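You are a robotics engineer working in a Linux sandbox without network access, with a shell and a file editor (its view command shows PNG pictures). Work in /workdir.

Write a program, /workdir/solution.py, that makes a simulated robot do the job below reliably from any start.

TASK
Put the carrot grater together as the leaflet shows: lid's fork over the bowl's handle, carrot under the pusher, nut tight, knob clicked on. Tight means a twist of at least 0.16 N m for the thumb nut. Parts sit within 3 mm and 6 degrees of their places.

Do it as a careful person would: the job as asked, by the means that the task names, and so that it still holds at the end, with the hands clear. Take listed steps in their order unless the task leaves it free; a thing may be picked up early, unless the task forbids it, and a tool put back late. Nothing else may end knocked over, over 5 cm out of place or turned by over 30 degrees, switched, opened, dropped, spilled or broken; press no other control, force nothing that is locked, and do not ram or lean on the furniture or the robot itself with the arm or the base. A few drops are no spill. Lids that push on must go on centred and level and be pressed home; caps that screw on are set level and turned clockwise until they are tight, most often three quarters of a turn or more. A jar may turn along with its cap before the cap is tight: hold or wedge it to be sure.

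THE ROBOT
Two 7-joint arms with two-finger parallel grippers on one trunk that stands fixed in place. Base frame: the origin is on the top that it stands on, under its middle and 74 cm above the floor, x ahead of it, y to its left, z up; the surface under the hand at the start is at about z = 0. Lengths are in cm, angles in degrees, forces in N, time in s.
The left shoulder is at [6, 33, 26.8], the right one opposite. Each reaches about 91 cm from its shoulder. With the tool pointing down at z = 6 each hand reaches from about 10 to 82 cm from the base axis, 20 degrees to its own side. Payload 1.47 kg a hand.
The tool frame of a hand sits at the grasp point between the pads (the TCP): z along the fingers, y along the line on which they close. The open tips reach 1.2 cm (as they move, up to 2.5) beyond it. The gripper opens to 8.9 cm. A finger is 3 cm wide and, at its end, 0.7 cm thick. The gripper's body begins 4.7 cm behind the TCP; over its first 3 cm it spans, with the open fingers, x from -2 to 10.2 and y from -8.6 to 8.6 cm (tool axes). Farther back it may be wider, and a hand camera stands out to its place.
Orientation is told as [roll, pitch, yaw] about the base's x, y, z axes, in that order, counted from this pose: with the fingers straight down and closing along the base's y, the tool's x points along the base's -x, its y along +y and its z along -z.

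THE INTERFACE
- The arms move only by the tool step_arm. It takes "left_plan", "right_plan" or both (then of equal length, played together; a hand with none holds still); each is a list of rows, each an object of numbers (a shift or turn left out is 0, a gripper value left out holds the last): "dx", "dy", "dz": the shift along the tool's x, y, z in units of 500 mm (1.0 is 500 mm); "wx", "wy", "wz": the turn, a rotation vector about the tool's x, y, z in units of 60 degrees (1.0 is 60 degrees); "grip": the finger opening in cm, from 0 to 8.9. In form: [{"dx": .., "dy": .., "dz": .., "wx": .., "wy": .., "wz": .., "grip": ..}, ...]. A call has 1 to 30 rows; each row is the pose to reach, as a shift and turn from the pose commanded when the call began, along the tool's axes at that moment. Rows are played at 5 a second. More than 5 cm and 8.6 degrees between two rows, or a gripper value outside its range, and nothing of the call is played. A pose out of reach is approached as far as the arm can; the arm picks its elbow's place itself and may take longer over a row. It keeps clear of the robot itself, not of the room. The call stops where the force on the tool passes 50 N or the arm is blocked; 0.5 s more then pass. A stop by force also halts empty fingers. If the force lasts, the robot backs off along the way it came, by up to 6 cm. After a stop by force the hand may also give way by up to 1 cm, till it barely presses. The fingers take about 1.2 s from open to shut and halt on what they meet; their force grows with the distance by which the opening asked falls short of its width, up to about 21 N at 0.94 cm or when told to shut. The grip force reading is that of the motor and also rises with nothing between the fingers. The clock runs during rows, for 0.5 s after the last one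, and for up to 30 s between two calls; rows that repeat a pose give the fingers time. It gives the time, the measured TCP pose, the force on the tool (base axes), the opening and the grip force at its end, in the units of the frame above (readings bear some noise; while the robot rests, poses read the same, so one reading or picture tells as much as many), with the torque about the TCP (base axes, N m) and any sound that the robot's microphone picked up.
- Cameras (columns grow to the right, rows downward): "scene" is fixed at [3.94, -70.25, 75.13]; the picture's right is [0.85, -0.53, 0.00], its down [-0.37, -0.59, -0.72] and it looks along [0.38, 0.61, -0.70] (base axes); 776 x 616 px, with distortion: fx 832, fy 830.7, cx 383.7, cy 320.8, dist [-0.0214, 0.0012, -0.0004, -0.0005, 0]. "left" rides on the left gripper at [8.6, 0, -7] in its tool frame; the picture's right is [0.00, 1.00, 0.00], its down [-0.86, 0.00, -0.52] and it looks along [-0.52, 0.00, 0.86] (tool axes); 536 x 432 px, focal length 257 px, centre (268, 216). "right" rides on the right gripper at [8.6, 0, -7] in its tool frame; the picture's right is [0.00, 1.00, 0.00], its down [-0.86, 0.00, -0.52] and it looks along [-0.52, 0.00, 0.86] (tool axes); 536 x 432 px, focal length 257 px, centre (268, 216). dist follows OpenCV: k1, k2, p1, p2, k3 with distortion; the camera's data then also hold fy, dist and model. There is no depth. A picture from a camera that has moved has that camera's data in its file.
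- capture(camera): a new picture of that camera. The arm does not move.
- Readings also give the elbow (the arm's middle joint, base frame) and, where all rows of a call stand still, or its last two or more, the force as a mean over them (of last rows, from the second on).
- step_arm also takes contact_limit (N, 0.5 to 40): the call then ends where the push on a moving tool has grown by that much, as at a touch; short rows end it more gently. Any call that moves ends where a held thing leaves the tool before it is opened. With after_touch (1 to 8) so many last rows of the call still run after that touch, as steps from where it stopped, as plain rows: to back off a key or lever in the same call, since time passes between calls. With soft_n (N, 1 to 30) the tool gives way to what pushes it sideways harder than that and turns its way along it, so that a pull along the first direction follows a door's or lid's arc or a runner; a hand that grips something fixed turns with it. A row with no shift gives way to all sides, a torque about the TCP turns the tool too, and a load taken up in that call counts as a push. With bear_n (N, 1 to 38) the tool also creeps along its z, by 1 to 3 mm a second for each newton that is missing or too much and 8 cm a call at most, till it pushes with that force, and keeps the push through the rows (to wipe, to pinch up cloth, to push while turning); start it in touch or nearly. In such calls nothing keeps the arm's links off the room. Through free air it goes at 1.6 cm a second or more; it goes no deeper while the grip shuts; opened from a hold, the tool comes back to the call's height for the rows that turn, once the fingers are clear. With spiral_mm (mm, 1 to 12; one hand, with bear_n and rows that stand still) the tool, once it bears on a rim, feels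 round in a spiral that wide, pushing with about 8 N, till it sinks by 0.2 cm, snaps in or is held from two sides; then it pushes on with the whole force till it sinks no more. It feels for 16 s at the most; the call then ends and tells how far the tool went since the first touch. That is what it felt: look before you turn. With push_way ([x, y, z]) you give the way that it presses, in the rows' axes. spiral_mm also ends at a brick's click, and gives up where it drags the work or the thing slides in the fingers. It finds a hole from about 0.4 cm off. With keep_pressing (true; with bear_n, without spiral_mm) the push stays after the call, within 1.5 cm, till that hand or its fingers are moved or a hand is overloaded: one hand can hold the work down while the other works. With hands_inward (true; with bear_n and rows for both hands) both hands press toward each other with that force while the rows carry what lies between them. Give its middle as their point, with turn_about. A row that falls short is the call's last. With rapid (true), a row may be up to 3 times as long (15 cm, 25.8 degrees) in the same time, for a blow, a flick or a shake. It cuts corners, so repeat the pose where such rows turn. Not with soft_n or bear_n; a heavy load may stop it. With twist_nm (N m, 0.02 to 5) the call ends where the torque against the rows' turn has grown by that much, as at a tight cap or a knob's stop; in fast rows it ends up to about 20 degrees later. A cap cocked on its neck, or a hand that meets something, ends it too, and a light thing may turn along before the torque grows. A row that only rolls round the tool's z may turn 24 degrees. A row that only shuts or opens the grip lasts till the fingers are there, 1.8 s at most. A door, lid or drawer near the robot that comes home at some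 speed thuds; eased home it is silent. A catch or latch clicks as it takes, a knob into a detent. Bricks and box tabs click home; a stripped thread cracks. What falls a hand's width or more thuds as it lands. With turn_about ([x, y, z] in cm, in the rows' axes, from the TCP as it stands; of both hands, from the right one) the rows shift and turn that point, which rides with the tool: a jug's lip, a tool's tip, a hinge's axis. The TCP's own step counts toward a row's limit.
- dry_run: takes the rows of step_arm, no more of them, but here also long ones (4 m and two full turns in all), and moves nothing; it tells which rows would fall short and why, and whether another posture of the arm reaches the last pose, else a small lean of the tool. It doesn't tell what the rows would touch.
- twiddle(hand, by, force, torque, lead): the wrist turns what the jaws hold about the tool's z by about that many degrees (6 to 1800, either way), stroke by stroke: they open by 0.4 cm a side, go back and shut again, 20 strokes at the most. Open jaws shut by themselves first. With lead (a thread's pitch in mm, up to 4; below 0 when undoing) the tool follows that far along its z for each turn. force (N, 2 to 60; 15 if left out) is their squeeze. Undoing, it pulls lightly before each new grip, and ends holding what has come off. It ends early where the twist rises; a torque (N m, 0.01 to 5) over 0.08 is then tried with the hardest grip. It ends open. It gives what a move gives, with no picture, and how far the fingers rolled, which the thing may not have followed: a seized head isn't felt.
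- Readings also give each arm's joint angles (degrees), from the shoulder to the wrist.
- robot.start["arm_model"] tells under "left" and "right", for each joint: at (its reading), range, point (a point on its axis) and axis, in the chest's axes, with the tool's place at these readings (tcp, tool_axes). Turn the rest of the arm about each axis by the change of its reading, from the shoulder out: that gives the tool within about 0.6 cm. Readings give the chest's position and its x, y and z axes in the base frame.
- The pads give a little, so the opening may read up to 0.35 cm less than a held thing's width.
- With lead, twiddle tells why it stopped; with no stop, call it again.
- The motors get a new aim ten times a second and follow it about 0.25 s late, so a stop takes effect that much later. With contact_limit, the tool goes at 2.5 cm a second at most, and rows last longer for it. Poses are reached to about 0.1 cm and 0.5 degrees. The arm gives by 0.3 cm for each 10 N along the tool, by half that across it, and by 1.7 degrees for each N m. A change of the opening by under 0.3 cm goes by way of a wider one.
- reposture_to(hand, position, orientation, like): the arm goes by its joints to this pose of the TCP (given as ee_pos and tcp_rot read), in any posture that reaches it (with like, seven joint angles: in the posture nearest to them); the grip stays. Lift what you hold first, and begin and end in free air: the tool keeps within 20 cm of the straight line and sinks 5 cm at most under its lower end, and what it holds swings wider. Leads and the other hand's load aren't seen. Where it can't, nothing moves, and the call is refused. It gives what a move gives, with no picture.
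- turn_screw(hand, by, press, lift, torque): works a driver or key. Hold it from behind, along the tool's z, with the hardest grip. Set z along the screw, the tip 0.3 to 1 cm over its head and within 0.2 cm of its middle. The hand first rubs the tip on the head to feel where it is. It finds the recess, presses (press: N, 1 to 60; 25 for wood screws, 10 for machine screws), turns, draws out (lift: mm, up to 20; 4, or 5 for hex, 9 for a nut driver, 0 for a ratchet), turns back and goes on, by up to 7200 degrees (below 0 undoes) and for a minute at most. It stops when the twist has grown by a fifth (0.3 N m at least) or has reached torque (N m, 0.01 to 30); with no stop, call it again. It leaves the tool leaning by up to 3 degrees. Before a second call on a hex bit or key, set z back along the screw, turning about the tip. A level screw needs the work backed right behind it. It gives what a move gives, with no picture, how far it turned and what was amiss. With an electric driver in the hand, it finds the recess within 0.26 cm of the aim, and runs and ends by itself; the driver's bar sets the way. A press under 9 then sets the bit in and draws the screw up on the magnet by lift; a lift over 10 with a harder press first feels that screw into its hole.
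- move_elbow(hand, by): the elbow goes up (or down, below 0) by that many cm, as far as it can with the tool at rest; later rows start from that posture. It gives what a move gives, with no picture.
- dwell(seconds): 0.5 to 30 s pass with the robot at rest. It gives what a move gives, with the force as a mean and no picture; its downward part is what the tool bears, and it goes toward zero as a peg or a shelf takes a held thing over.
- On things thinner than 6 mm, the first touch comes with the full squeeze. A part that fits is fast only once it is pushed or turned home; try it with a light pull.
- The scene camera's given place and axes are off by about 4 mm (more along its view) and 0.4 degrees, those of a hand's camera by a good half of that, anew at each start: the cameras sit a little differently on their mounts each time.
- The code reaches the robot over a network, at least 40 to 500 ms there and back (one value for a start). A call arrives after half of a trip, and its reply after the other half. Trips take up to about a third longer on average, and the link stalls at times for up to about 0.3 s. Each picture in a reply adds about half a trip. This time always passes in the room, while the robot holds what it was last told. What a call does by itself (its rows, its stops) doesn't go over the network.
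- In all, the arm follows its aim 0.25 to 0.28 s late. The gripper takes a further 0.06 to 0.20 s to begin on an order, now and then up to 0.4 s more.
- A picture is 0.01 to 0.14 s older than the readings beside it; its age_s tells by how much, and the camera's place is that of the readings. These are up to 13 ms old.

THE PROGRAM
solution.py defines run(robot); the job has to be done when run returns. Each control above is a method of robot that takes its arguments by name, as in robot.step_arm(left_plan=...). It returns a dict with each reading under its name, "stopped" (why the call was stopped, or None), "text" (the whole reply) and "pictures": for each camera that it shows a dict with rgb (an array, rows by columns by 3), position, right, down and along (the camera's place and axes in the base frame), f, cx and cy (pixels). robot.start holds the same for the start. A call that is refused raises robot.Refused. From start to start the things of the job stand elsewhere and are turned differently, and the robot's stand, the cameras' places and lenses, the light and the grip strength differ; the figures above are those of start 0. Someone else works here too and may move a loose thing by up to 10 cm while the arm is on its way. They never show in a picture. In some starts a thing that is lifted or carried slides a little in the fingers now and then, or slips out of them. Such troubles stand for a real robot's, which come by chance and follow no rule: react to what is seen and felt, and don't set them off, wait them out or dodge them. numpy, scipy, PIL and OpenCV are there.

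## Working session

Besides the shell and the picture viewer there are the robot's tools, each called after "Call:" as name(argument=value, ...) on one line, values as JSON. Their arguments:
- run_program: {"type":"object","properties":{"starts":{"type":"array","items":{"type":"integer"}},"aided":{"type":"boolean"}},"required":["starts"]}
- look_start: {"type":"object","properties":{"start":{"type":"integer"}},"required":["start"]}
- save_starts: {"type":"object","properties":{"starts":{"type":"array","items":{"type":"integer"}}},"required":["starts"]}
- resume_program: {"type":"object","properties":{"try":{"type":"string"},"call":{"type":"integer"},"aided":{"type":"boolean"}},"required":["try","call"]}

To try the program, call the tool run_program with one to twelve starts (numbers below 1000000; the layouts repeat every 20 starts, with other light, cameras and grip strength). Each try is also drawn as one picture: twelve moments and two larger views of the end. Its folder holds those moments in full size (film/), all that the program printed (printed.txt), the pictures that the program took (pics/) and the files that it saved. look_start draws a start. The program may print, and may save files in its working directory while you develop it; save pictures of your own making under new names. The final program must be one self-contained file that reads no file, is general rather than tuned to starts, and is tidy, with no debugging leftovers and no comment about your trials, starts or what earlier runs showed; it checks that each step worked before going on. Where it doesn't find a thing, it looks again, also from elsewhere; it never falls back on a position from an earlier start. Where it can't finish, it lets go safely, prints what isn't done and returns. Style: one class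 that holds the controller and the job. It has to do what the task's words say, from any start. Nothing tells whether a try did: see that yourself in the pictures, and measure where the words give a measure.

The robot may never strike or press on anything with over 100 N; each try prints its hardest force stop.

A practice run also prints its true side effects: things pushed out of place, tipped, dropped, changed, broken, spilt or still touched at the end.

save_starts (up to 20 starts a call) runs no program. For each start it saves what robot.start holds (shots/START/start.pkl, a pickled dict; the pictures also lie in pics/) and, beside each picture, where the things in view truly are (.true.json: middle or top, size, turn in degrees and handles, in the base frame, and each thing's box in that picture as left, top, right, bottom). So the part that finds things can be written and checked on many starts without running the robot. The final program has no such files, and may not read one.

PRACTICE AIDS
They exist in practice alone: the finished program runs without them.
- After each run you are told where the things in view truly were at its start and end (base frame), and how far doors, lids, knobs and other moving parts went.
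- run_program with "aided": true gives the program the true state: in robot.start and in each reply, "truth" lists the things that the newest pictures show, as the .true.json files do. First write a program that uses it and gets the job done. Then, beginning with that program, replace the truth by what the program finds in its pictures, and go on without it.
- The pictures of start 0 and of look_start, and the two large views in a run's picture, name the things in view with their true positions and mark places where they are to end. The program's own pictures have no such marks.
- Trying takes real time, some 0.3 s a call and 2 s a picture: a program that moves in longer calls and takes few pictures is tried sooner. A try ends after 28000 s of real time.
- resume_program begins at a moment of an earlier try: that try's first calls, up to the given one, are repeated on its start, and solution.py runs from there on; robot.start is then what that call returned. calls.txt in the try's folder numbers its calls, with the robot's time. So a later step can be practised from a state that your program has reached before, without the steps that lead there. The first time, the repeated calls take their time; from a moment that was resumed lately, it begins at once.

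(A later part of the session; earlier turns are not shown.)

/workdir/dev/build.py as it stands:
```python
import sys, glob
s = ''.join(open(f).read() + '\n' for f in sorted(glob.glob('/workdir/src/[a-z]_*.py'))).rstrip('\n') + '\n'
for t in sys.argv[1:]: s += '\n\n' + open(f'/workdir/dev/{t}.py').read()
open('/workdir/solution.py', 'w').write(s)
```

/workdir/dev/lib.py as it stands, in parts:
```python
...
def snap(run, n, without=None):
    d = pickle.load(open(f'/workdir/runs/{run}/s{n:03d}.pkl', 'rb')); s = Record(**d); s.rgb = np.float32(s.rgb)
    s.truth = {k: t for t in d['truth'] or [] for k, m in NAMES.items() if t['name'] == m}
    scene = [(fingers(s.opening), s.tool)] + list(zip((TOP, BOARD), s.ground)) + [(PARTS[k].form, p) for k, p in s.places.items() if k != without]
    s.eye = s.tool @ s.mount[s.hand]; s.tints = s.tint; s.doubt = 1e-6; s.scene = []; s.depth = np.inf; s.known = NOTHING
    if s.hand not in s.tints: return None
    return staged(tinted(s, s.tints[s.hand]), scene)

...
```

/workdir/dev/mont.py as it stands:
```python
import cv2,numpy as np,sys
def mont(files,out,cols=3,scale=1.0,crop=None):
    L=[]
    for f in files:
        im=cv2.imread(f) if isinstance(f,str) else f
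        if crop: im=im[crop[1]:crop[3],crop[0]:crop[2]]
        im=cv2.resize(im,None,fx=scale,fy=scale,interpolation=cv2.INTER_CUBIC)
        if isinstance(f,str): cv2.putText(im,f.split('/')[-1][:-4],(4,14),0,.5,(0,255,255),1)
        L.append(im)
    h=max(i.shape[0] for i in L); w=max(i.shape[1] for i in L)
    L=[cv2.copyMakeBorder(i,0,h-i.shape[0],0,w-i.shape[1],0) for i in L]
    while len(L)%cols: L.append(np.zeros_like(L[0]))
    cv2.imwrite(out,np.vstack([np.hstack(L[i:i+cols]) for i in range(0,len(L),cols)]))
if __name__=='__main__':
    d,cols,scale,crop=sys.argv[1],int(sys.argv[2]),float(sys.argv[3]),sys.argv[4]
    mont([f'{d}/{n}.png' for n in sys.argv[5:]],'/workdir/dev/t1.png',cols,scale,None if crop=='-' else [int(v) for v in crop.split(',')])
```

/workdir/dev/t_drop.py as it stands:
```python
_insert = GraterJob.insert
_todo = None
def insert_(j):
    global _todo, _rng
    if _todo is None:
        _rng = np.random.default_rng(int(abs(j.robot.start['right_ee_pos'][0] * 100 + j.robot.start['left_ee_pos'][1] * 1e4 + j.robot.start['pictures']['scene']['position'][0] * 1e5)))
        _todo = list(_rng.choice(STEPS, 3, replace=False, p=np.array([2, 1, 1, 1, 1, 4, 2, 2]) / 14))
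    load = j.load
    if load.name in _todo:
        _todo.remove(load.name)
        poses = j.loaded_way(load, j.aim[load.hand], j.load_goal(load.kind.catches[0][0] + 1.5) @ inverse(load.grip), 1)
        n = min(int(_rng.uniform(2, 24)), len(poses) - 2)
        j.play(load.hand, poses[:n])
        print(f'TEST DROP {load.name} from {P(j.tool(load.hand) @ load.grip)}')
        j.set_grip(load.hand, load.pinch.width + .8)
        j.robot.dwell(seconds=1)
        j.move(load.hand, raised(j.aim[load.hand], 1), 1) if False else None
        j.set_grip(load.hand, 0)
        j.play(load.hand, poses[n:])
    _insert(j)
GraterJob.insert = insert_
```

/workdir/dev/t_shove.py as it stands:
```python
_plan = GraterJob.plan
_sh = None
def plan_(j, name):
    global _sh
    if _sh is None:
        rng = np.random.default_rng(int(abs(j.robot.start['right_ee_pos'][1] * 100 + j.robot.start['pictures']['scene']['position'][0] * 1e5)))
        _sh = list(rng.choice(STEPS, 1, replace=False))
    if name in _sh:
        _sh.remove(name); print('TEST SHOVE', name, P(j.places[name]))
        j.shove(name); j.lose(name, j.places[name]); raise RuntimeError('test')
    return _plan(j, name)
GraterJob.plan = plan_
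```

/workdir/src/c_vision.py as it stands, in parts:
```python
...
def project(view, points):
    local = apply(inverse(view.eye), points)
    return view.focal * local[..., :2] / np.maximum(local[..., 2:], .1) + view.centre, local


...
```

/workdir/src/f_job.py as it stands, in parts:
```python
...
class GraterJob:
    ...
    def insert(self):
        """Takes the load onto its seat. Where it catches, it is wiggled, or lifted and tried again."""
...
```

```bash
cd /workdir && sed -i "s/    if load.name in _todo:/    if load.name in _todo and j.robot.start.get('truth'):/" dev/t_drop.py && sed -i "s/    if name in _sh:/    if name in _sh and j.robot.start.get('truth'):/" dev/t_shove.py && sed -i 's/_rng.choice(STEPS, 3,/_rng.choice(STEPS, 2,/' dev/t_drop.py && python3 dev/build.py t_log t_drop t_shove && python3 -c "import ast;ast.parse(open('solution.py').read())"
```

```text
(no output)
```

Call:
run_program(starts=[2014,93,1072,1032,1042,1094,1070,1003,1005,1009,1011,1017], aided=true)

```text
start 2014: the program ran to its end; ended at 1513 s after 635 calls; force stops 0; side effects: none; picture: runs/047_start2014/film.png
truly, at the start (base frame, cm): drive spindle middle [55.6, 38.3, 7.7], turned 167.0 degrees; grating disc middle [42.0, -25.9, 1.5], turned 48.0 degrees; grater lid middle [28.2, 34.0, 3.7], turned 132.0 degrees; carrot piece middle [17.4, 2.7, 1.3], turned 93.0 degrees; food pusher middle [47.6, 21.4, 3.2], turned 104.0 degrees; crank arm middle [24.1, -12.7, 2.3], turned -17.0 degrees; thumb nut middle [27.9, -19.5, 1.7], turned 106.0 degrees; crank knob middle [17.6, -7.3, 1.5], turned 149.0 degrees; grater bowl middle [39.2, 6.6, 4.3], turned -90.0 degrees; leaflet middle [64.9, 8.3, 13.3], turned -90.0 degrees; grater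 board middle [37.2, 8.0, 1.9], turned -90.0 degrees
truly, at the end (base frame, cm): drive spindle middle [39.2, 8.0, 9.5], turned 175.0 degrees; grating disc middle [39.3, 8.0, 6.6], turned 174.0 degrees; grater lid middle [39.2, 7.3, 9.1], turned -90.0 degrees; food pusher middle [39.2, 12.6, 12.1], turned 112.0 degrees; crank arm middle [39.2, 5.2, 15.9], turned -90.0 degrees; thumb nut middle [39.2, 8.0, 16.7], turned -17.0 degrees; crank knob middle [39.3, 2.2, 17.2], turned 17.0 degrees
111s TEST SHOVE spindle [55.59 38.32 -0.01] y-13.5 l0.0
111s Trouble: test.
422s Trouble: the carrot is not where it was.
739s TEST DROP nut from [ 30.86 -13.85   9.71] y24.8 l0.1
754s Trouble: the nut slipped out of the fingers.
1104s TEST DROP knob from [28.05 -4.52 14.64] y158.9 l0.5
1117s Trouble: the knob slipped out of the fingers.
1308s Trouble: the knob did not go in.
1512s The grater is put together.
touches {'spindle': 1, 'disc': 1, 'lid': 2, 'carrot': 1, 'pusher': 1, 'crank': 1, 'nut': 1, 'knob': 26} real 2798

start 93: the program ran to its end; ended at 973 s after 461 calls; force stops 0; side effects: none; picture: runs/047_start93/film.png
truly, at the start (base frame, cm): drive spindle middle [50.7, 4.6, 8.7], turned -140.0 degrees; grating disc middle [43.2, -41.2, 1.8], turned -29.0 degrees; grater lid middle [24.0, 5.8, 3.7], turned -12.0 degrees; carrot piece middle [30.6, -52.1, 1.3], turned -2.0 degrees; food pusher middle [58.1, 9.6, 2.2], turned -176.0 degrees; crank arm middle [23.4, -32.4, 2.3], turned -49.0 degrees; thumb nut middle [26.4, -8.1, 1.7], turned -156.0 degrees; crank knob middle [24.5, -46.9, 2.5], turned -64.0 degrees; grater bowl middle [39.2, -18.4, 4.3], turned -90.0 degrees; grater board middle [37.2, -17.0, 1.9], turned -90.0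 degrees; leaflet middle [65.0, -19.6, 13.3], turned -90.0 degrees
truly, at the end (base frame, cm): drive spindle middle [39.2, -17.1, 9.5], turned 174.0 degrees; grating disc middle [39.2, -17.1, 6.6], turned 177.0 degrees; grater lid middle [39.2, -17.7, 9.1], turned -91.0 degrees; food pusher middle [39.2, -12.5, 12.1], turned 113.0 degrees; crank arm middle [39.2, -19.8, 15.9], turned -91.0 degrees; thumb nut middle [39.2, -17.1, 16.7], turned 70.0 degrees; crank knob middle [39.1, -22.9, 17.2], turned -38.0 degrees
167s TEST SHOVE disc [ 43.16 -41.22   1.  ] y62.8 l0.0
198s Trouble: test.
372s Trouble: the carrot slipped out of the fingers.
534s TEST DROP crank from [ 22.12 -29.68   6.75] y-50.3 l1.2
547s Trouble: the crank slipped out of the fingers.
973s The grater is put together.
touches {'spindle': 1, 'disc': 1, 'lid': 1, 'pusher': 2, 'crank': 1, 'nut': 2, 'knob': 1} real 1897

start 1072: the program ran to its end; ended at 999 s after 467 calls; force stops 0; side effects: none; picture: runs/047_start1072/film.png
truly, at the start (base frame, cm): drive spindle middle [23.6, 6.1, 8.7], turned -100.0 degrees; grating disc middle [31.8, -37.9, 1.3], turned 23.0 degrees; grater lid middle [28.8, 26.2, 3.7], turned -128.0 degrees; carrot piece middle [51.4, -11.3, 2.9], turned -73.0 degrees; food pusher middle [24.7, -0.4, 3.2], turned 61.0 degrees; crank arm middle [12.9, -22.8, 1.3], turned -45.0 degrees; thumb nut middle [28.3, -19.9, 1.7], turned -91.0 degrees; crank knob middle [24.1, -25.0, 2.5], turned -129.0 degrees; grater bowl middle [39.2, -3.4, 4.3], turned -90.0 degrees; leaflet middle [64.8, -3.3, 13.3], turned -91.0 degrees; grater board middle [37.2, -2.0, 1.9], turned -90.0 degrees
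truly, at the end (base frame, cm): drive spindle middle [39.2, -2.0, 9.5], turned 174.0 degrees; grating disc middle [39.2, -2.0, 6.6], turned -93.0 degrees; grater lid middle [39.2, -2.7, 9.1], turned -90.0 degrees; food pusher middle [39.1, 2.6, 12.1], turned 10.0 degrees; crank arm middle [39.2, -4.8, 15.9], turned -90.0 degrees; thumb nut middle [39.2, -2.0, 16.7], turned 116.0 degrees; crank knob middle [39.2, -7.8, 17.2], turned 131.0 degrees
465s TEST DROP crank from [ 10.93 -20.68   5.05] y-44.7 l0.3
478s Trouble: the crank slipped out of the fingers.
850s TEST SHOVE knob [ 24.12 -25.05   1.04] y176.2 l0.0
872s Trouble: test.
910s TEST DROP knob from [ 31.87 -13.36  18.12] y-58.6 l0.2
920s Trouble: the knob slipped out of the fingers.
999s The grater is put together.
touches {'spindle': 1, 'disc': 2, 'lid': 1, 'pusher': 1, 'crank': 1, 'nut': 1, 'knob': 1} real 1977

start 1032: the program ran to its end; ended at 1400 s after 616 calls; force stops 0; side effects: none; picture: runs/047_start1032/film.png
truly, at the start (base frame, cm): drive spindle middle [23.6, 6.1, 8.7], turned -100.0 degrees; grating disc middle [31.8, -37.9, 1.3], turned 23.0 degrees; grater lid middle [28.8, 26.2, 3.7], turned -128.0 degrees; carrot piece middle [51.4, -11.3, 2.9], turned -73.0 degrees; food pusher middle [24.7, -0.4, 3.2], turned 61.0 degrees; crank arm middle [12.9, -22.8, 1.3], turned -45.0 degrees; thumb nut middle [28.3, -19.9, 1.7], turned -91.0 degrees; crank knob middle [24.1, -25.0, 2.5], turned -129.0 degrees; grater bowl middle [39.2, -3.4, 4.3], turned -90.0 degrees; grater board middle [37.2, -2.0, 1.9], turned -90.0 degrees; leaflet middle [64.8, -3.3, 13.3], turned -91.0 degrees
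truly, at the end (base frame, cm): drive spindle middle [39.2, -2.0, 9.5], turned 174.0 degrees; grating disc middle [39.3, -2.0, 6.6], turned -96.0 degrees; grater lid middle [39.2, -2.7, 9.1], turned -90.0 degrees; food pusher middle [39.2, 2.6, 12.1], turned 61.0 degrees; crank arm middle [39.2, -4.7, 15.9], turned -90.0 degrees; thumb nut middle [39.2, -2.0, 16.7], turned -16.0 degrees; crank knob middle [39.2, -7.8, 17.2], turned -68.0 degrees
164s TEST SHOVE spindle [23.59  6.12  1.03] y77.1 l0.0
164s Trouble: test.
229s TEST DROP spindle from [30.33  1.78  9.01] y63.9 l0.2
239s Trouble: the spindle slipped out of the fingers.
392s Trouble: the hand did not settle over the spindle.
451s Trouble: the hand did not settle over the spindle.
515s Trouble: the hand did not settle over the spindle.
575s Trouble: the hand did not settle over the spindle.
998s TEST DROP nut from [ 32.01 -10.92  15.65] y-101.0 l0.1
1008s Trouble: the nut slipped out of the fingers.
1400s The grater is put together.
touches {'spindle': 2, 'disc': 1, 'lid': 1, 'crank': 2, 'nut': 3, 'knob': 1} real 2565

start 1042: the program ran to its end; ended at 1155 s after 489 calls; force stops 0; side effects: none; picture: runs/047_start1042/film.png
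truly, at the start (base frame, cm): drive spindle middle [57.3, 16.3, 7.7], turned 97.0 degrees; grating disc middle [35.1, -36.3, 1.8], turned -56.0 degrees; grater lid middle [25.7, 13.1, 3.7], turned -63.0 degrees; carrot piece middle [16.2, -32.2, 1.9], turned 121.0 degrees; food pusher middle [48.5, 18.9, 3.2], turned -99.0 degrees; crank arm middle [25.1, -13.5, 2.3], turned -134.0 degrees; thumb nut middle [18.3, -18.4, 0.7], turned 43.0 degrees; crank knob middle [21.9, -40.8, 2.5], turned -85.0 degrees; grater bowl middle [39.2, -13.4, 4.3], turned -90.0 degrees; leaflet middle [64.2, -12.0, 13.3], turned -90.0 degrees; grater board middle [37.2, -12.0, 1.9], turned -90.0 degrees
truly, at the end (base frame, cm): drive spindle middle [39.2, -12.0, 9.5], turned -7.0 degrees; grating disc middle [39.2, -12.0, 6.6], turned -94.0 degrees; grater lid middle [39.2, -12.6, 9.1], turned -90.0 degrees; food pusher middle [39.2, -7.4, 12.1], turned -90.0 degrees; crank arm middle [39.1, -14.7, 15.9], turned -91.0 degrees; thumb nut middle [39.2, -12.0, 16.7], turned -108.0 degrees; crank knob middle [39.0, -17.8, 17.2], turned -75.0 degrees
147s TEST DROP spindle from [51.92  2.79  8.81] y-21.3 l0.4
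160s Trouble: the spindle slipped out of the fingers.
326s TEST SHOVE lid [25.39 13.68  0.96] y-62.9 l0.0
357s Trouble: test.
615s Trouble: the crank is not where it was.
754s TEST DROP nut from [ 21.36 -17.46   8.49] y75.3 l0.4
768s Trouble: the nut slipped out of the fingers.
1155s The grater is put together.
touches {'spindle': 1, 'disc': 1, 'lid': 1, 'crank': 1, 'nut': 1, 'knob': 1} real 2232

start 1094: the program ran to its end; ended at 1233 s after 534 calls; force stops 0; side effects: none; picture: runs/047_start1094/film.png
truly, at the start (base frame, cm): drive spindle middle [55.6, 38.3, 7.7], turned 167.0 degrees; grating disc middle [42.0, -25.9, 1.5], turned 48.0 degrees; grater lid middle [28.2, 34.0, 3.7], turned 132.0 degrees; carrot piece middle [17.4, 2.7, 1.3], turned 93.0 degrees; food pusher middle [47.6, 21.4, 3.2], turned 104.0 degrees; crank arm middle [24.1, -12.7, 2.3], turned -17.0 degrees; thumb nut middle [27.9, -19.5, 1.7], turned 106.0 degrees; crank knob middle [17.6, -7.3, 1.5], turned 149.0 degrees; grater bowl middle [39.2, 6.6, 4.3], turned -90.0 degrees; leaflet middle [64.9, 8.3, 13.3], turned -90.0 degrees; grater board middle [37.2, 8.0, 1.9], turned -90.0 degrees
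truly, at the end (base frame, cm): drive spindle middle [39.3, 8.0, 9.5], turned 174.0 degrees; grating disc middle [39.3, 8.0, 6.6], turned 84.0 degrees; grater lid middle [39.3, 7.3, 9.1], turned -90.0 degrees; food pusher middle [39.3, 12.6, 12.1], turned 48.0 degrees; crank arm middle [39.3, 5.2, 15.9], turned -90.0 degrees; thumb nut middle [39.3, 8.0, 16.7], turned 28.0 degrees; crank knob middle [39.3, 2.2, 17.2], turned -108.0 degrees
193s Trouble: the disc is not where it was.
504s TEST SHOVE pusher [47.6  21.43  1.02] y8.0 l0.0
504s Trouble: test.
591s TEST DROP crank from [24.9  -0.75  9.56] y-41.8 l0.3
603s Trouble: the crank slipped out of the fingers.
659s Trouble: no grasp takes the crank to its place.
1126s TEST DROP knob from [30.96 -4.5  16.8 ] y-25.9 l0.2
1137s Trouble: the knob slipped out of the fingers.
1233s The grater is put together.
touches {'spindle': 1, 'disc': 3, 'lid': 1, 'carrot': 1, 'pusher': 1, 'crank': 3, 'nut': 1, 'knob': 1} real 2302

start 1070: the program ran to its end; ended at 1168 s after 485 calls; force stops 0; side effects: none; picture: runs/047_start1070/film.png
truly, at the start (base frame, cm): drive spindle middle [49.7, 11.4, 8.7], turned 51.0 degrees; grating disc middle [44.9, -43.9, 1.8], turned 13.0 degrees; grater lid middle [30.4, 10.2, 3.7], turned 15.0 degrees; carrot piece middle [20.6, -51.0, 1.9], turned -22.0 degrees; food pusher middle [28.7, -4.6, 3.2], turned 27.0 degrees; crank arm middle [28.9, -40.8, 2.3], turned -50.0 degrees; thumb nut middle [26.0, -15.8, 1.7], turned 133.0 degrees; crank knob middle [15.5, -40.3, 1.5], turned 36.0 degrees; grater bowl middle [39.2, -18.4, 4.3], turned -90.0 degrees; grater board middle [37.2, -17.0, 1.9], turned -90.0 degrees; leaflet middle [64.6, -17.0, 13.3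], turned -90.0 degrees
truly, at the end (base frame, cm): drive spindle middle [39.2, -17.0, 9.5], turned -6.0 degrees; grating disc middle [39.2, -17.0, 6.6], turned 87.0 degrees; grater lid middle [39.2, -17.7, 9.1], turned -91.0 degrees; carrot piece middle [39.1, -12.3, 8.0], turned 52.0 degrees; food pusher middle [39.2, -12.4, 12.1], turned 42.0 degrees; crank arm middle [39.2, -19.8, 15.9], turned -90.0 degrees; thumb nut middle [39.2, -17.0, 16.7], turned 67.0 degrees; crank knob middle [39.2, -22.8, 17.2], turned -4.0 degrees
313s TEST DROP lid from [29.69 10.02 18.45] y15.1 l0.1
328s Trouble: the lid slipped out of the fingers.
620s TEST DROP crank from [ 30.39 -31.97  11.06] y-57.5 l0.3
634s Trouble: the crank slipped out of the fingers.
1052s TEST SHOVE knob [ 15.58 -40.3    0.  ] y-1.0 l0.0
1076s Trouble: test.
1168s The grater is put together.
touches {'spindle': 2, 'disc': 1, 'lid': 1, 'crank': 2, 'nut': 1, 'knob': 1} real 2255

start 1003: the program ran to its end; ended at 1055 s after 478 calls; force stops 0; side effects: none; picture: runs/047_start1003/film.png
truly, at the start (base frame, cm): drive spindle middle [51.4, 31.1, 7.7], turned -13.0 degrees; grating disc middle [44.2, -30.2, 1.8], turned -18.0 degrees; grater lid middle [29.2, 21.6, 3.7], turned -107.0 degrees; carrot piece middle [17.4, -30.2, 1.3], turned 100.0 degrees; food pusher middle [55.6, 24.6, 2.2], turned -179.0 degrees; crank arm middle [15.4, -11.9, 1.3], turned -23.0 degrees; thumb nut middle [33.8, -17.8, 1.7], turned 154.0 degrees; crank knob middle [24.4, -35.3, 1.5], turned -168.0 degrees; grater bowl middle [39.2, -3.4, 4.3], turned -90.0 degrees; grater board middle [37.2, -2.0, 1.9], turned -90.0 degrees; leaflet middle [64.2, -2.0, 13.3], turned -90.0 degrees
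truly, at the end (base frame, cm): drive spindle middle [39.2, -2.0, 9.5], turned -96.0 degrees; grating disc middle [39.2, -2.0, 6.6], turned -4.0 degrees; grater lid middle [39.2, -2.7, 9.1], turned -90.0 degrees; food pusher middle [39.1, 2.6, 12.1], turned 110.0 degrees; crank arm middle [39.2, -4.8, 15.9], turned -90.0 degrees; thumb nut middle [39.2, -2.0, 16.7], turned 31.0 degrees; crank knob middle [39.2, -7.8, 17.2], turned -168.0 degrees
143s TEST DROP spindle from [51.11 25.13  9.04] y71.0 l0.5
156s Trouble: the spindle slipped out of the fingers.
898s TEST SHOVE knob [ 24.39 -35.34   0.09] y173.7 l0.0
923s Trouble: test.
964s TEST DROP knob from [ 33.49 -22.04  13.45] y19.2 l0.2
976s Trouble: the knob slipped out of the fingers.
1055s The grater is put together.
touches {'spindle': 1, 'disc': 1, 'lid': 1, 'carrot': 1, 'crank': 1, 'nut': 1, 'knob': 1} real 1943

start 1005: the program ran to its end; ended at 1359 s after 533 calls; force stops 0; side effects: none; picture: runs/047_start1005/film.png
truly, at the start (base frame, cm): drive spindle middle [44.3, 13.6, 8.7], turned 88.0 degrees; grating disc middle [49.6, -47.9, 1.8], turned 85.0 degrees; grater lid middle [26.6, 3.6, 3.7], turned -19.0 degrees; carrot piece middle [28.6, -52.3, 1.9], turned 65.0 degrees; food pusher middle [46.9, -3.8, 3.2], turned -153.0 degrees; crank arm middle [14.4, -25.1, 1.3], turned -47.0 degrees; thumb nut middle [27.4, -20.6, 1.7], turned -11.0 degrees; crank knob middle [18.3, -41.6, 1.5], turned 110.0 degrees; grater bowl middle [39.2, -18.4, 4.3], turned -90.0 degrees; grater board middle [37.2, -17.0, 1.9], turned -90.0 degrees; leaflet middle [64.2, -17.0, 13.3], turned -90.0 degrees
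truly, at the end (base frame, cm): drive spindle middle [39.2, -17.1, 9.5], turned -6.0 degrees; grating disc middle [39.2, -17.1, 6.6], turned 87.0 degrees; grater lid middle [39.2, -17.7, 9.1], turned -90.0 degrees; food pusher middle [39.2, -12.4, 12.1], turned 33.0 degrees; crank arm middle [39.2, -19.8, 15.9], turned -91.0 degrees; thumb nut middle [39.2, -17.1, 16.7], turned 125.0 degrees; crank knob middle [39.1, -22.9, 17.2], turned 94.0 degrees
truly, parts that move: door lever turns from 0 (shut) to 40 (open) degrees: -0 at the start, -0 to -0 on the way, -0 at the end
473s TEST DROP pusher from [46.34 -4.53 13.42] y6.4 l1.0
485s Trouble: the pusher slipped out of the fingers.
782s Trouble: the nut is not where it was.
1162s TEST SHOVE knob [ 18.28 -41.59  -0.05] y176.6 l0.0
1162s Trouble: test.
1218s TEST DROP knob from [ 21.1  -43.34  14.02] y-146.6 l0.2
1233s Trouble: the knob slipped out of the fingers.
1359s The grater is put together.
touches {'spindle': 1, 'disc': 3, 'lid': 1, 'crank': 1, 'nut': 1, 'knob': 1} real 2399

start 1009: the program ran to its end; ended at 1435 s after 669 calls; force stops 0; side effects: none; picture: runs/047_start1009/film.png
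truly, at the start (base frame, cm): drive spindle middle [54.1, 14.7, 7.7], turned 73.0 degrees; grating disc middle [43.7, -36.7, 1.8], turned 3.0 degrees; grater lid middle [27.0, 8.5, 3.7], turned -59.0 degrees; carrot piece middle [16.2, -43.2, 1.9], turned -19.0 degrees; food pusher middle [23.0, -18.0, 3.2], turned -33.0 degrees; crank arm middle [41.4, -52.7, 1.3], turned 150.0 degrees; thumb nut middle [18.7, -27.6, 0.7], turned 155.0 degrees; crank knob middle [19.0, -35.5, 1.5], turned 137.0 degrees; grater bowl middle [39.2, -18.4, 4.3], turned -90.0 degrees; grater board middle [37.2, -17.0, 1.9], turned -90.0 degrees; leaflet middle [64.8, -18.0, 13.3], turned -90.0 degrees
truly, at the end (base frame, cm): drive spindle middle [39.2, -17.0, 9.5], turned -2.0 degrees; grating disc middle [39.2, -17.0, 6.6], turned -1.0 degrees; grater lid middle [39.2, -17.7, 9.1], turned -90.0 degrees; food pusher middle [39.2, -12.4, 12.1], turned -27.0 degrees; crank arm middle [39.1, -19.8, 15.8], turned -92.0 degrees; thumb nut middle [39.2, -17.0, 16.8], turned 15.0 degrees; crank knob middle [19.0, -35.5, 1.5], turned 137.0 degrees
106s TEST SHOVE spindle [54.09 14.71  0.01] y72.2 l0.0
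106s Trouble: test.
484s TEST DROP crank from [ 44.17 -52.75  14.94] y154.7 l0.2
498s Trouble: the crank slipped out of the fingers.
656s TEST DROP nut from [ 25.61 -24.29  12.67] y130.2 l0.3
670s Trouble: the nut slipped out of the fingers.
1074s Trouble: the nut did not get tight.
1094s Trouble: the crank could not be held.
1428s Trouble: the nut did not get tight.
1435s Not done: tighten the nut, put the knob in, point the crank along the handle.
touches {'spindle': 1, 'disc': 1, 'lid': 2, 'pusher': 1, 'crank': 1} real 2766

start 1011: the program ran to its end; ended at 945 s after 594 calls; force stops 0; side effects: none; picture: runs/047_start1011/film.png
truly, at the start (base frame, cm): drive spindle middle [49.3, 41.2, 1.3], turned 40.0 degrees; grating disc middle [45.8, -34.1, 1.6], turned -82.0 degrees; grater lid middle [35.5, 23.7, 3.7], turned -174.0 degrees; carrot piece middle [21.7, -13.5, 2.9], turned -160.0 degrees; food pusher middle [50.9, 22.9, 3.2], turned 81.0 degrees; crank arm middle [22.4, 0.3, 2.3], turned -45.0 degrees; thumb nut middle [13.7, -10.9, 0.7], turned -164.0 degrees; crank knob middle [22.9, -29.0, 2.5], turned 57.0 degrees; grater bowl middle [39.2, -3.4, 4.3], turned -90.0 degrees; grater board middle [37.2, -2.0, 1.9], turned -90.0 degrees; leaflet middle [64.9, -0.3, 13.3], turned -89.0 degrees
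truly, at the end (base frame, cm): drive spindle middle [39.2, -2.0, 9.5], turned 113.0 degrees; grating disc middle [39.2, -1.9, 6.6], turned 113.0 degrees; grater lid middle [39.2, -2.6, 9.1], turned -90.0 degrees; carrot piece middle [34.0, 17.8, 2.3], turned -89.0 degrees; food pusher middle [50.9, 22.9, 3.2], turned 81.0 degrees; crank arm middle [22.4, 0.3, 2.3], turned -44.0 degrees; thumb nut middle [13.7, -10.9, 0.7], turned -164.0 degrees; crank knob middle [22.9, -29.0, 2.5], turned 57.0 degrees
223s TEST DROP disc from [ 42.23 -33.66   5.88] y95.3 l7.3
236s Trouble: the disc slipped out of the fingers.
424s TEST DROP carrot from [ 24.83 -10.06  16.04] y-172.3 l0.3
436s Trouble: the carrot slipped out of the fingers.
570s Trouble: the hand did not settle over the carrot.
637s Trouble: the hand did not settle over the carrot.
699s Trouble: the hand did not settle over the carrot.
753s Trouble: the hand did not settle over the carrot.
807s Trouble: the hand did not settle over the carrot.
883s Trouble: the hand did not settle over the carrot.
942s Trouble: the hand did not settle over the carrot.
942s Not done: put the carrot in, put the pusher in, put the crank in, put the nut in, tighten the nut, put the knob in, point the crank along the handle.
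touches {'spindle': 1, 'disc': 1, 'lid': 1, 'carrot': 1} real 2160

start 1017: the program ran to its end; ended at 1050 s after 500 calls; force stops 0; side effects: none; picture: runs/047_start1017/film.png
truly, at the start (base frame, cm): drive spindle middle [54.9, 23.7, 7.7], turned -32.0 degrees; grating disc middle [38.9, -36.9, 1.4], turned 8.0 degrees; grater lid middle [28.7, 25.8, 3.7], turned 33.0 degrees; carrot piece middle [25.2, -8.5, 2.9], turned -48.0 degrees; food pusher middle [46.7, 21.7, 3.2], turned -122.0 degrees; crank arm middle [22.7, 1.6, 2.3], turned 24.0 degrees; thumb nut middle [28.1, -32.1, 1.7], turned 163.0 degrees; crank knob middle [14.8, -18.8, 1.5], turned -49.0 degrees; grater bowl middle [39.2, -3.4, 4.3], turned -90.0 degrees; grater board middle [37.2, -2.0, 1.9], turned -90.0 degrees; leaflet middle [64.2, -2.0, 13.3], turned -90.0 degrees
truly, at the end (base frame, cm): drive spindle middle [39.2, -2.0, 9.5], turned -97.0 degrees; grating disc middle [39.2, -2.0, 6.6], turned 176.0 degrees; grater lid middle [39.2, -2.7, 9.1], turned -90.0 degrees; food pusher middle [39.1, 2.6, 12.1], turned 151.0 degrees; crank arm middle [39.2, -4.8, 15.9], turned -91.0 degrees; thumb nut middle [39.2, -2.0, 16.7], turned -17.0 degrees; crank knob middle [39.1, -7.8, 17.2], turned -160.0 degrees
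461s TEST DROP crank from [21.42  0.7   7.23] y15.0 l0.2
474s Trouble: the crank slipped out of the fingers.
598s TEST SHOVE nut [ 28.08 -32.14   1.08] y-152.1 l0.0
624s Trouble: test.
947s TEST DROP knob from [ 21.33 -14.96  11.08] y119.3 l0.2
960s Trouble: the knob slipped out of the fingers.
1050s The grater is put together.
touches {'spindle': 2, 'disc': 1, 'lid': 2, 'crank': 2, 'nut': 1, 'knob': 1} real 2039
```

```bash
cd /workdir; f(){ sed "s/{'contact_limit': /{/;s/  */ /g;s/\[ /[/g;s/stopped in row [0-9]* ([a-z]* hand): //" | cut -c1-${1:-170}; }; awk '/> install nut/{f=1} f' runs/047_start1009/log.txt | grep -v "settle\|refit\|fit_held" | head -52 | f
```

```text
 630.1 > install nut
 630.1 > pick nut
 630.1 plan nut = plan(right [19.19 -27.56 3.11] h2 t30 -> [39.05 -16.48 19.67] h105 t30 spare 2.2 cost 1.1) 
 640.7 #75 right [19.16 -27.56 8.1 ] h2 t30 TRUE [18.7, -27.6, 0.7] y155.0 t0
 640.7 plan nut = plan(right [19.12 -27.65 3.1 ] h-10 t30 -> [39.05 -16.48 19.67] h105 t30 spare 2.2 cost 0.3) 
 646.5 #76 right [19.14 -27.63 3.1 ] h-10 t30 TRUE [18.7, -27.6, 0.7] y155.0 t0
 648.2 set_grip right 0 = None 2.5 F 28.8
 650.9 #77 right [19.1 -27.67 8.07] h-10 t30 TRUE [18.7, -27.6, 5.7] y155.0 t0
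 656.4 PRINT TEST DROP nut from [25.61 -24.29 12.67] y130.2 l0.3
 660.5 set_grip right 0 = None 0.0 F 21.7
 669.6 PRINT Trouble: the nut slipped out of the fingers.
 669.6 > install nut
 669.6 > pick nut
 669.6 > search nut
 681.1 #78 right [41.3 -19.07 23.63] h-44 t-15 TRUE [25.5, -24.3, 1.7] y-137.0 t180
 685.4 #79 right [41.97 -15.71 23.68] h26 t-15 TRUE [25.5, -24.3, 1.7] y-137.0 t180
 689.7 #80 right [38.91 -14.04 23.69] h96 t-15 TRUE [25.5, -24.3, 1.7] y-137.0 t180
 689.7 locate nut <3> True = True 
 689.7 search = True 
 689.7 plan nut = plan(right [25.49 -24.34 3.71] h54 t0 -> [39.17 -16.96 19.26] h30 t0 spare 2.2 cost 1.0) 
 713.1 #81 right [25.54 -24.34 8.67] h54 t0 TRUE [25.5, -24.3, 1.7] y-137.0 t180
 713.1 plan nut = plan(right [25.49 -24.35 3.7 ] h56 t-0 -> [39.17 -16.96 19.26] h30 t0 spare 2.2 cost 0.3) 
 718.4 #82 right [25.43 -24.36 3.67] h56 t-0 TRUE [25.5, -24.3, 1.7] y-137.0 t180
 720.3 set_grip right 0 = None 2.51 F 27.8
 723.0 #83 right [25.52 -24.36 8.75] h56 t-0 TRUE [25.6, -24.3, 6.8] y-138.0 t180
 723.0 > insert 
 729.5 #84 right [39.15 -17.05 21.24] h30 t1 TRUE [39.2, -17.0, 19.3] y-164.0 t179
 736.1 play right <21> = True {2.5} at [39.12 -17.03 18.96] h30 t1 off [0.02 0.03 -0. ] F [0.9, 0.1, -0.1] T [-0.01, 0.01, 0.0] g 2.51 H [-0.03 -0.04 -0.25]
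 736.1 > let_go 
 738.8 > look_over 
 744.3 #85 right [39.24 -16.98 23.02] h90 t0 TRUE [39.2, -16.9, 16.8] y-166.0 t176
 748.9 #86 right [39.23 -16.93 22.95] h15 t0 TRUE [39.2, -16.9, 16.8] y-166.0 t176
 753.4 #87 right [39.26 -16.92 22.95] h-60 t0 TRUE [39.2, -16.9, 16.8] y-166.0 t176
 753.4 look_over = <3> 
 753.4 height_over_seat nut <3> <2> = -0.42 fit([39.17 -16.91 16.1 ] y-165.6 l2.3 s0.66 e502)
 753.4 sits nut = True 
 753.4 > tighten 
 753.4 > cage 1.34
 765.1 play right <10> = True {4} at [39.76 -24.08 16.24] h-85 t60 off [-0.03 -0.01 -0.06] F [0.4, 0.1, 0.8] T [-0.01, -0.02, 0.02] g 2.76 
 767.8 swing_crank right <0> = None 
 767.8 > screw 
 783.7 set_grip left 0 = None 2.44 F 27.4
 794.1 set_grip left 0 = None 2.45 F 27.8
 804.4 set_grip left 0 = None 2.41 F 28.4
 815.0 set_grip left 0 = None 2.45 F 28.4
 825.3 set_grip left 0 = None 2.41 F 28.4
 836.0 set_grip left 0 = None 2.39 F 27.9
 846.9 set_grip left 0 = None 2.4 F 27.8
 857.6 set_grip left 0 = None 2.41 F 27.3
 868.1 set_grip left 0 = None 2.43 F 27.5
 878.8 set_grip left 0 = None 2.41 F 28.2
 889.4 set_grip left 0 = None 2.42 F 27.6
```

```bash
cd /workdir && f(){ sed "s/{'contact_limit': /{/;s/  */ /g;s/\[ /[/g;s/stopped in row [0-9]* ([a-z]* hand): //" | cut -c1-${1:-170}; }; awk '/carrot slipped/{f=1} f' runs/047_start1011/log.txt | grep "plan \|PRINT\|set_down\|reaches" | head -24 | f; echo;  awk '/spindle slipped/{f=1} f' runs/047_start1032/log.txt | grep "plan \|PRINT\|set_down\|reaches" | head -22 | f
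```

```text
 436.0 PRINT Trouble: the carrot slipped out of the fingers.
 463.2 plan carrot = plan(left [22.59 -6.48 4.4 ] h-58 t2 -> [33.49 17.98 4.39] h2 t2 spare 2.0 cost 0.8 DETOUR) 
 473.1 plan carrot = plan(left [22.59 -6.42 4.39] h-58 t2 -> [33.49 17.98 4.39] h2 t2 spare 2.0 cost -0.2 DETOUR) 
 483.7 > set_down 
 506.7 reaches right <6> <1> <11> <2> = False [6, 1, 11, 2]
 506.7 reaches right <6> <1> <12> <2> = False [6, 1, 12, 2]
 506.7 reaches right <6> <1> <11> <2> = False [6, 1, 11, 2]
 506.7 reaches right <6> <1> <10> <2> = False [6, 1, 10, 2]
 506.7 reaches right <6> <1> <11> <2> = False [6, 1, 11, 2]
 506.7 reaches right <6> <1> <10> <2> = False [6, 1, 10, 2]
 506.7 reaches right <11> <1> <12> <2> = False [11, 1, 12, 2]
 506.7 reaches left <5> <1> <12> <2> = False [5, 1, 12, 2]
 506.7 reaches right <6> <1> <10> <2> = False [6, 1, 10, 2]
 506.7 reaches right <6> <1> <12> <2> = False [6, 1, 12, 2]
 506.7 reaches right <11> <1> <12> <2> = False [11, 1, 12, 2]
 506.7 reaches left <5> <1> <12> <2> = False [5, 1, 12, 2]
 506.7 plan carrot = plan(left [33.48 17.89 4.39] h2 t2 -> [33.49 17.99 4.39] h2 t2 spare 2.2 cost 0.4 DETOUR) 
 523.7 reaches right <6> <1> <11> <2> = False [6, 1, 11, 2]
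 523.7 reaches right <6> <1> <12> <2> = False [6, 1, 12, 2]
 523.7 reaches right <6> <1> <11> <2> = False [6, 1, 11, 2]
 523.7 reaches right <6> <1> <10> <2> = False [6, 1, 10, 2]
 523.7 reaches right <6> <1> <11> <2> = False [6, 1, 11, 2]
 523.7 reaches right <6> <1> <10> <2> = False [6, 1, 10, 2]
 523.7 reaches right <11> <1> <12> <2> = False [11, 1, 12, 2]

 238.6 PRINT Trouble: the spindle slipped out of the fingers.
 253.4 reaches left <0> <1> <11> <2> = False [0, 1, 11, 2]
 253.4 reaches left <0> <1> <10> <2> = False [0, 1, 10, 2]
 253.4 reaches left <0> <1> <11> <2> = False [0, 1, 11, 2]
 253.4 reaches left <6> <1> <11> <2> = False [6, 1, 11, 2]
 253.4 plan spindle = plan(left [18.71 6.99 3.46] h-24 t7 -> [41.65 16.87 3.91] h-54 t12 spare 2.2 cost 0.5 DETOUR) 
 281.7 reaches left <5> <1> <0> <2> = False [5, 1, 0, 2]
 281.7 reaches left <5> <1> <0> <2> = False [5, 1, 0, 2]
 281.7 reaches left <5> <1> <0> <2> = False [5, 1, 0, 2]
 281.7 reaches left <4> <1> <0> <2> = False [4, 1, 0, 2]
 281.7 reaches left <4> <1> <0> <2> = False [4, 1, 0, 2]
 281.7 reaches left <4> <1> <0> <2> = False [4, 1, 0, 2]
 281.7 plan spindle = plan(left [18.7 6.95 3.46] h-24 t7 -> [40.9 15.95 3.92] h-24 t12 spare 2.2 cost -0.2 DETOUR) 
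 305.2 > set_down 
 329.0 reaches right <6> <1> <12> <2> = False [6, 1, 12, 2]
 329.0 plan spindle = plan(left [48.05 12.58 5.13] h-24 t-8 -> [48.53 15.53 5.13] h6 t-8 spare 2.2 cost 0.6 DETOUR) 
 345.6 reaches right <6> <1> <12> <2> = False [6, 1, 12, 2]
 345.6 plan spindle = plan(left [47.86 12.3 5.14] h-26 t-8 -> [48.54 15.42 5.13] h4 t-8 spare 2.2 cost 0.6 DETOUR) 
 360.9 reaches right <6> <1> <12> <2> = False [6, 1, 12, 2]
 360.9 plan spindle = plan(left [47.85 12.28 5.13] h-26 t-8 -> [48.54 15.42 5.13] h4 t-8 spare 2.2 cost 0.6 DETOUR) 
 376.3 reaches right <6> <1> <12> <2> = False [6, 1, 12, 2]
 376.3 plan spindle = plan(left [47.84 12.3 5.14] h-26 t-8 -> [48.54 15.42 5.13] h4 t-8 spare 2.2 cost 0.6 DETOUR) 
```

```bash
cd /workdir && export OMP_NUM_THREADS=1 OPENBLAS_NUM_THREADS=1; f(){ sed "s/{'contact_limit': /{/;s/  */ /g;s/\[ /[/g;s/stopped in row [0-9]* ([a-z]* hand): //;s/ off \[[^]]*\]//;s/ T \[[^]]*\]//" | cut -c1-${1:-170}; }; awk '/knob slipped/{f=1} f' runs/047_start2014/log.txt | grep -v "settle\|reaches" | head -50 | f; for r in runs/03[67]* runs/047*; do grep -m1 "height_over_seat nut" $r/log.txt | awk '{printf "%s ", $7}'; done
cat > /tmp/t10.py <<'EOF'
import sys; sys.path.insert(0,'/workdir/dev')
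from lib import *
ims=[]
for run,ns in (('047_start1009',(75,76,77,81,82,83,84,85)),):
  for n in ns:
    v=snap(run,n); c=project(v,np.array(v.truth['nut']['centre'])[None])[0][0].astype(int); r=38
    im=cv2.resize(v.rgb[c[1]-r:c[1]+r,c[0]-r:c[0]+r,::-1],None,fx=5,fy=5,interpolation=cv2.INTER_CUBIC)
    ims.append((255*(im.clip(0,160)/160)**.6).astype('u1'))
cv2.imwrite('/tmp/o.png',np.vstack([np.hstack(ims[:4]),np.hstack(ims[4:])]))
EOF
python3 /tmp/t10.py
```

```text
1116.7 PRINT Trouble: the knob slipped out of the fingers.
1116.7 > install knob
1116.7 > pick knob
1116.7 > search knob
1123.8 #90 right [41.2 -0.6 23.62] h-24 t-15 TRUE [25.9, -3.4, 2.1] y70.0 t87
1128.5 #91 right [40.37 2.73 23.67] h46 t-15 TRUE [25.9, -3.4, 2.1] y70.0 t87
1133.2 #92 right [37.03 3.26 23.65] h116 t-15 TRUE [25.9, -3.4, 2.1] y70.0 t87
1133.2 locate knob <3> True = True 
1133.2 search = True 
1145.6 plan knob = plan(left [25.29 -3.06 3.84] h-31 t3 -> [24.65 -5.39 3.82] h-61 t2 spare 2.2 cost 0.7 DETOUR) 
1162.3 #93 left [25.05 -3.02 8.91] h-31 t3 TRUE [25.9, -3.4, 2.1] y70.0 t87
1162.3 plan knob = plan(left [24.66 -2.68 4.18] h-30 t-32 -> [37.38 1.08 18.63] h-150 t55 spare 2.2 cost 2.0) 
1166.2 #94 left [24.73 -2.65 9.12] h-30 t-32 TRUE [25.9, -3.4, 2.1] y70.0 t87
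1166.2 plan knob = plan(left [24.69 -2.69 4.18] h-30 t-33 -> [37.38 1.08 18.63] h-150 t55 spare 2.2 cost 1.4) 
1172.0 #95 left [24.75 -2.61 4.17] h-30 t-32 TRUE [25.9, -3.4, 2.1] y70.0 t87
1174.3 set_grip left 0 = None 2.35 F 24.3
1177.1 #96 left [24.72 -2.64 9.16] h-30 t-32 TRUE [25.9, -3.4, 7.1] y66.0 t87
1177.1 fit_held rec rec [1.23 0. 3.54] h-180 t-55 <1> 1.40 = fit([1.24 0.08 3.55] y1.4 l125.1 s0.64 e132) moved [0.01 0.08 0.01 -0.47 -0.22 0.67]
1177.1 > insert 
1197.5 #97 left [37.24 0.93 21.61] h-150 t55 TRUE [38.9, 1.9, 20.1] y10.0 t1
1197.5 fit_held rec rec [1.24 0.08 3.55] h-179 t-55 <1> 1.40 = fit([1.24 0.1 3.56] y2.3 l125.3 s0.67 e132) moved [0. 0.02 0. -0.25 -0.18 0.36]
1197.5 refit crank <1> <4> = True fit([39.19 7.94 14.52] y-92.7 l1.0 s0.70 e219)
1203.2 play left <23> = False {2.5} at [37.07 0.88 20.18] h-149 t55 F [0.1, -0.8, 0.5] g 2.35 touch; the com H [0.01 -0.11 1.45]
1204.6 #98 left [37.03 1.01 21.75] h-149 t55 TRUE [38.7, 2.0, 20.2] y10.0 t1
1204.6 fit_held rec rec [1.24 0.1 3.56] h-179 t-55 <1> 1.40 = fit([1.24 0.1 3.55] y2.7 l125.3 s0.58 e93) moved [0.01 0.01 -0.01 -0.14 0.02 0.19]
1204.6 refit crank <1> <4> = True fit([39.16 7.94 14.55] y-93.2 l1.1 s0.69 e219)
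1209.6 play left <21> = False {2.5} at [37.06 1. 20.19] h-149 t55 F [0.5, -0.2, 1.0] g 2.35 touch; the com H [0.09 -0. 1.43]
1211.0 #99 left [36.97 1.01 21.66] h-149 t55 TRUE [38.7, 2.0, 20.1] y10.0 t1
1211.0 fit_held rec rec [1.24 0.1 3.55] h-179 t-55 <1> 1.40 = fit([1.25 0.11 3.55] y3.0 l125.3 s0.58 e93) moved [0.01 0. -0. -0.06 -0. 0.09]
1211.0 refit crank <1> <4> = True fit([39.16 7.92 14.54] y-93.0 l1.2 s0.70 e223)
1216.3 play left <23> = False {2.5} at [37.11 1.08 20.22] h-149 t55 F [0.5, -0.5, 1.7] g 2.35 touch; the com H [0.1 0.07 1.45]
1217.7 #100 left [37.15 1.08 21.61] h-149 t55 TRUE [38.9, 2.1, 20.1] y10.0 t1
1217.7 fit_held rec rec [1.25 0.11 3.55] h-179 t-55 <1> 1.40 = fit([1.25 0.11 3.55] y3.2 l125.3 s0.59 e93) moved [0. 0. 0. -0.07 -0.03 0.09]
1217.7 refit crank <1> <4> = True fit([39.15 7.92 14.55] y-93.4 l1.3 s0.69 e225)
1223.2 play left <22> = False {2.5} at [37.02 0.95 20.21] h-148 t55 F [0.7, 0.6, 1.8] g 2.35 touch; the com H [0.03 0.01 1.44]
1224.6 #101 left [37.12 0.92 21.64] h-148 t55 TRUE [38.8, 1.9, 20.1] y12.0 t1
1224.6 fit_held rec rec [1.25 0.11 3.55] h-179 t-55 <1> 1.40 = fit([1.25 0.11 3.55] y3.2 l125.3 s0.59 e93) moved [0. 0. -0. -0.01 0.01 0.01]
1224.6 refit crank <1> <4> = True fit([39.14 7.89 14.54] y-93.4 l1.2 s0.71 e224)
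1229.7 play left <22> = False {2.5} at [36.94 0.92 20.22] h-149 t55 F [-0.2, -0.4, 0.8] g 2.35 touch; the com H [-0.01 -0.06 1.45]
1231.2 #102 left [36.87 0.89 21.74] h-149 t55 TRUE [38.6, 1.9, 20.2] y10.0 t0
1231.2 fit_held rec rec [1.25 0.11 3.55] h-179 t-55 <1> 1.09 = fit([1.25 0.11 3.54] y3.3 l125.2 s0.60 e93) moved [0. -0. -0.01 -0.02 0.06 0.03]
1231.2 refit crank <1> <4> = True fit([39.12 7.89 14.54] y-93.4 l1.2 s0.72 e227)
1236.8 play left <23> = False {2.5} at [36.97 0.95 20.19] h-150 t55 F [-0.2, -0.7, 1.6] g 2.35 touch; the com H [0.06 -0.08 1.41]
1238.2 #103 left [36.93 1.04 21.65] h-150 t55 TRUE [38.7, 1.9, 20.1] y9.0 t0
1238.2 fit_held rec rec [1.25 0.11 3.54] h-179 t-55 <1> 1.09 = fit([1.26 0.11 3.55] y3.4 l125.3 s0.59 e95) moved [0. 0. 0.01 -0.03 -0.05 0.04]
1238.2 refit crank <1> <4> = True fit([39.11 7.9 14.54] y-93.5 l1.2 s0.71 e230)
1243.6 play left <22> = False {2.5} at [37.05 0.93 20.17] h-149 t55 F [0.0, 0.5, 1.3] g 2.35 touch; the com H [0.14 -0.06 1.39]
1245.0 #104 left [37.06 0.96 21.66] h-149 t55 TRUE [38.8, 1.9, 20.1] y10.0 t0
1245.0 fit_held rec rec [1.26 0.11 3.55] h-179 t-55 <1> 1.09 = fit([1.22 0.11 3.57] y2.5 l125.6 s0.70 e132) moved [-0.03 -0. 0.02 0.81 -0.33 0.67]
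1245.0 refit crank <1> <4> = True fit([39.11 7.88 14.55] y-93.3 l1.4 s0.71 e228)
0.01 -0.05 0.13 0.04 0.01 -0.10 0.03 -0.11 -0.02 -0.02 0.03 -0.04 0.01 -0.05 -0.01 0.06 0.02 0.04 0.02 -0.07 -0.00 -0.03 0.04 0.11 0.16 -0.42 0.08 0.20 0.12 0.06 0.15 0.12 0.10 0.00 
```

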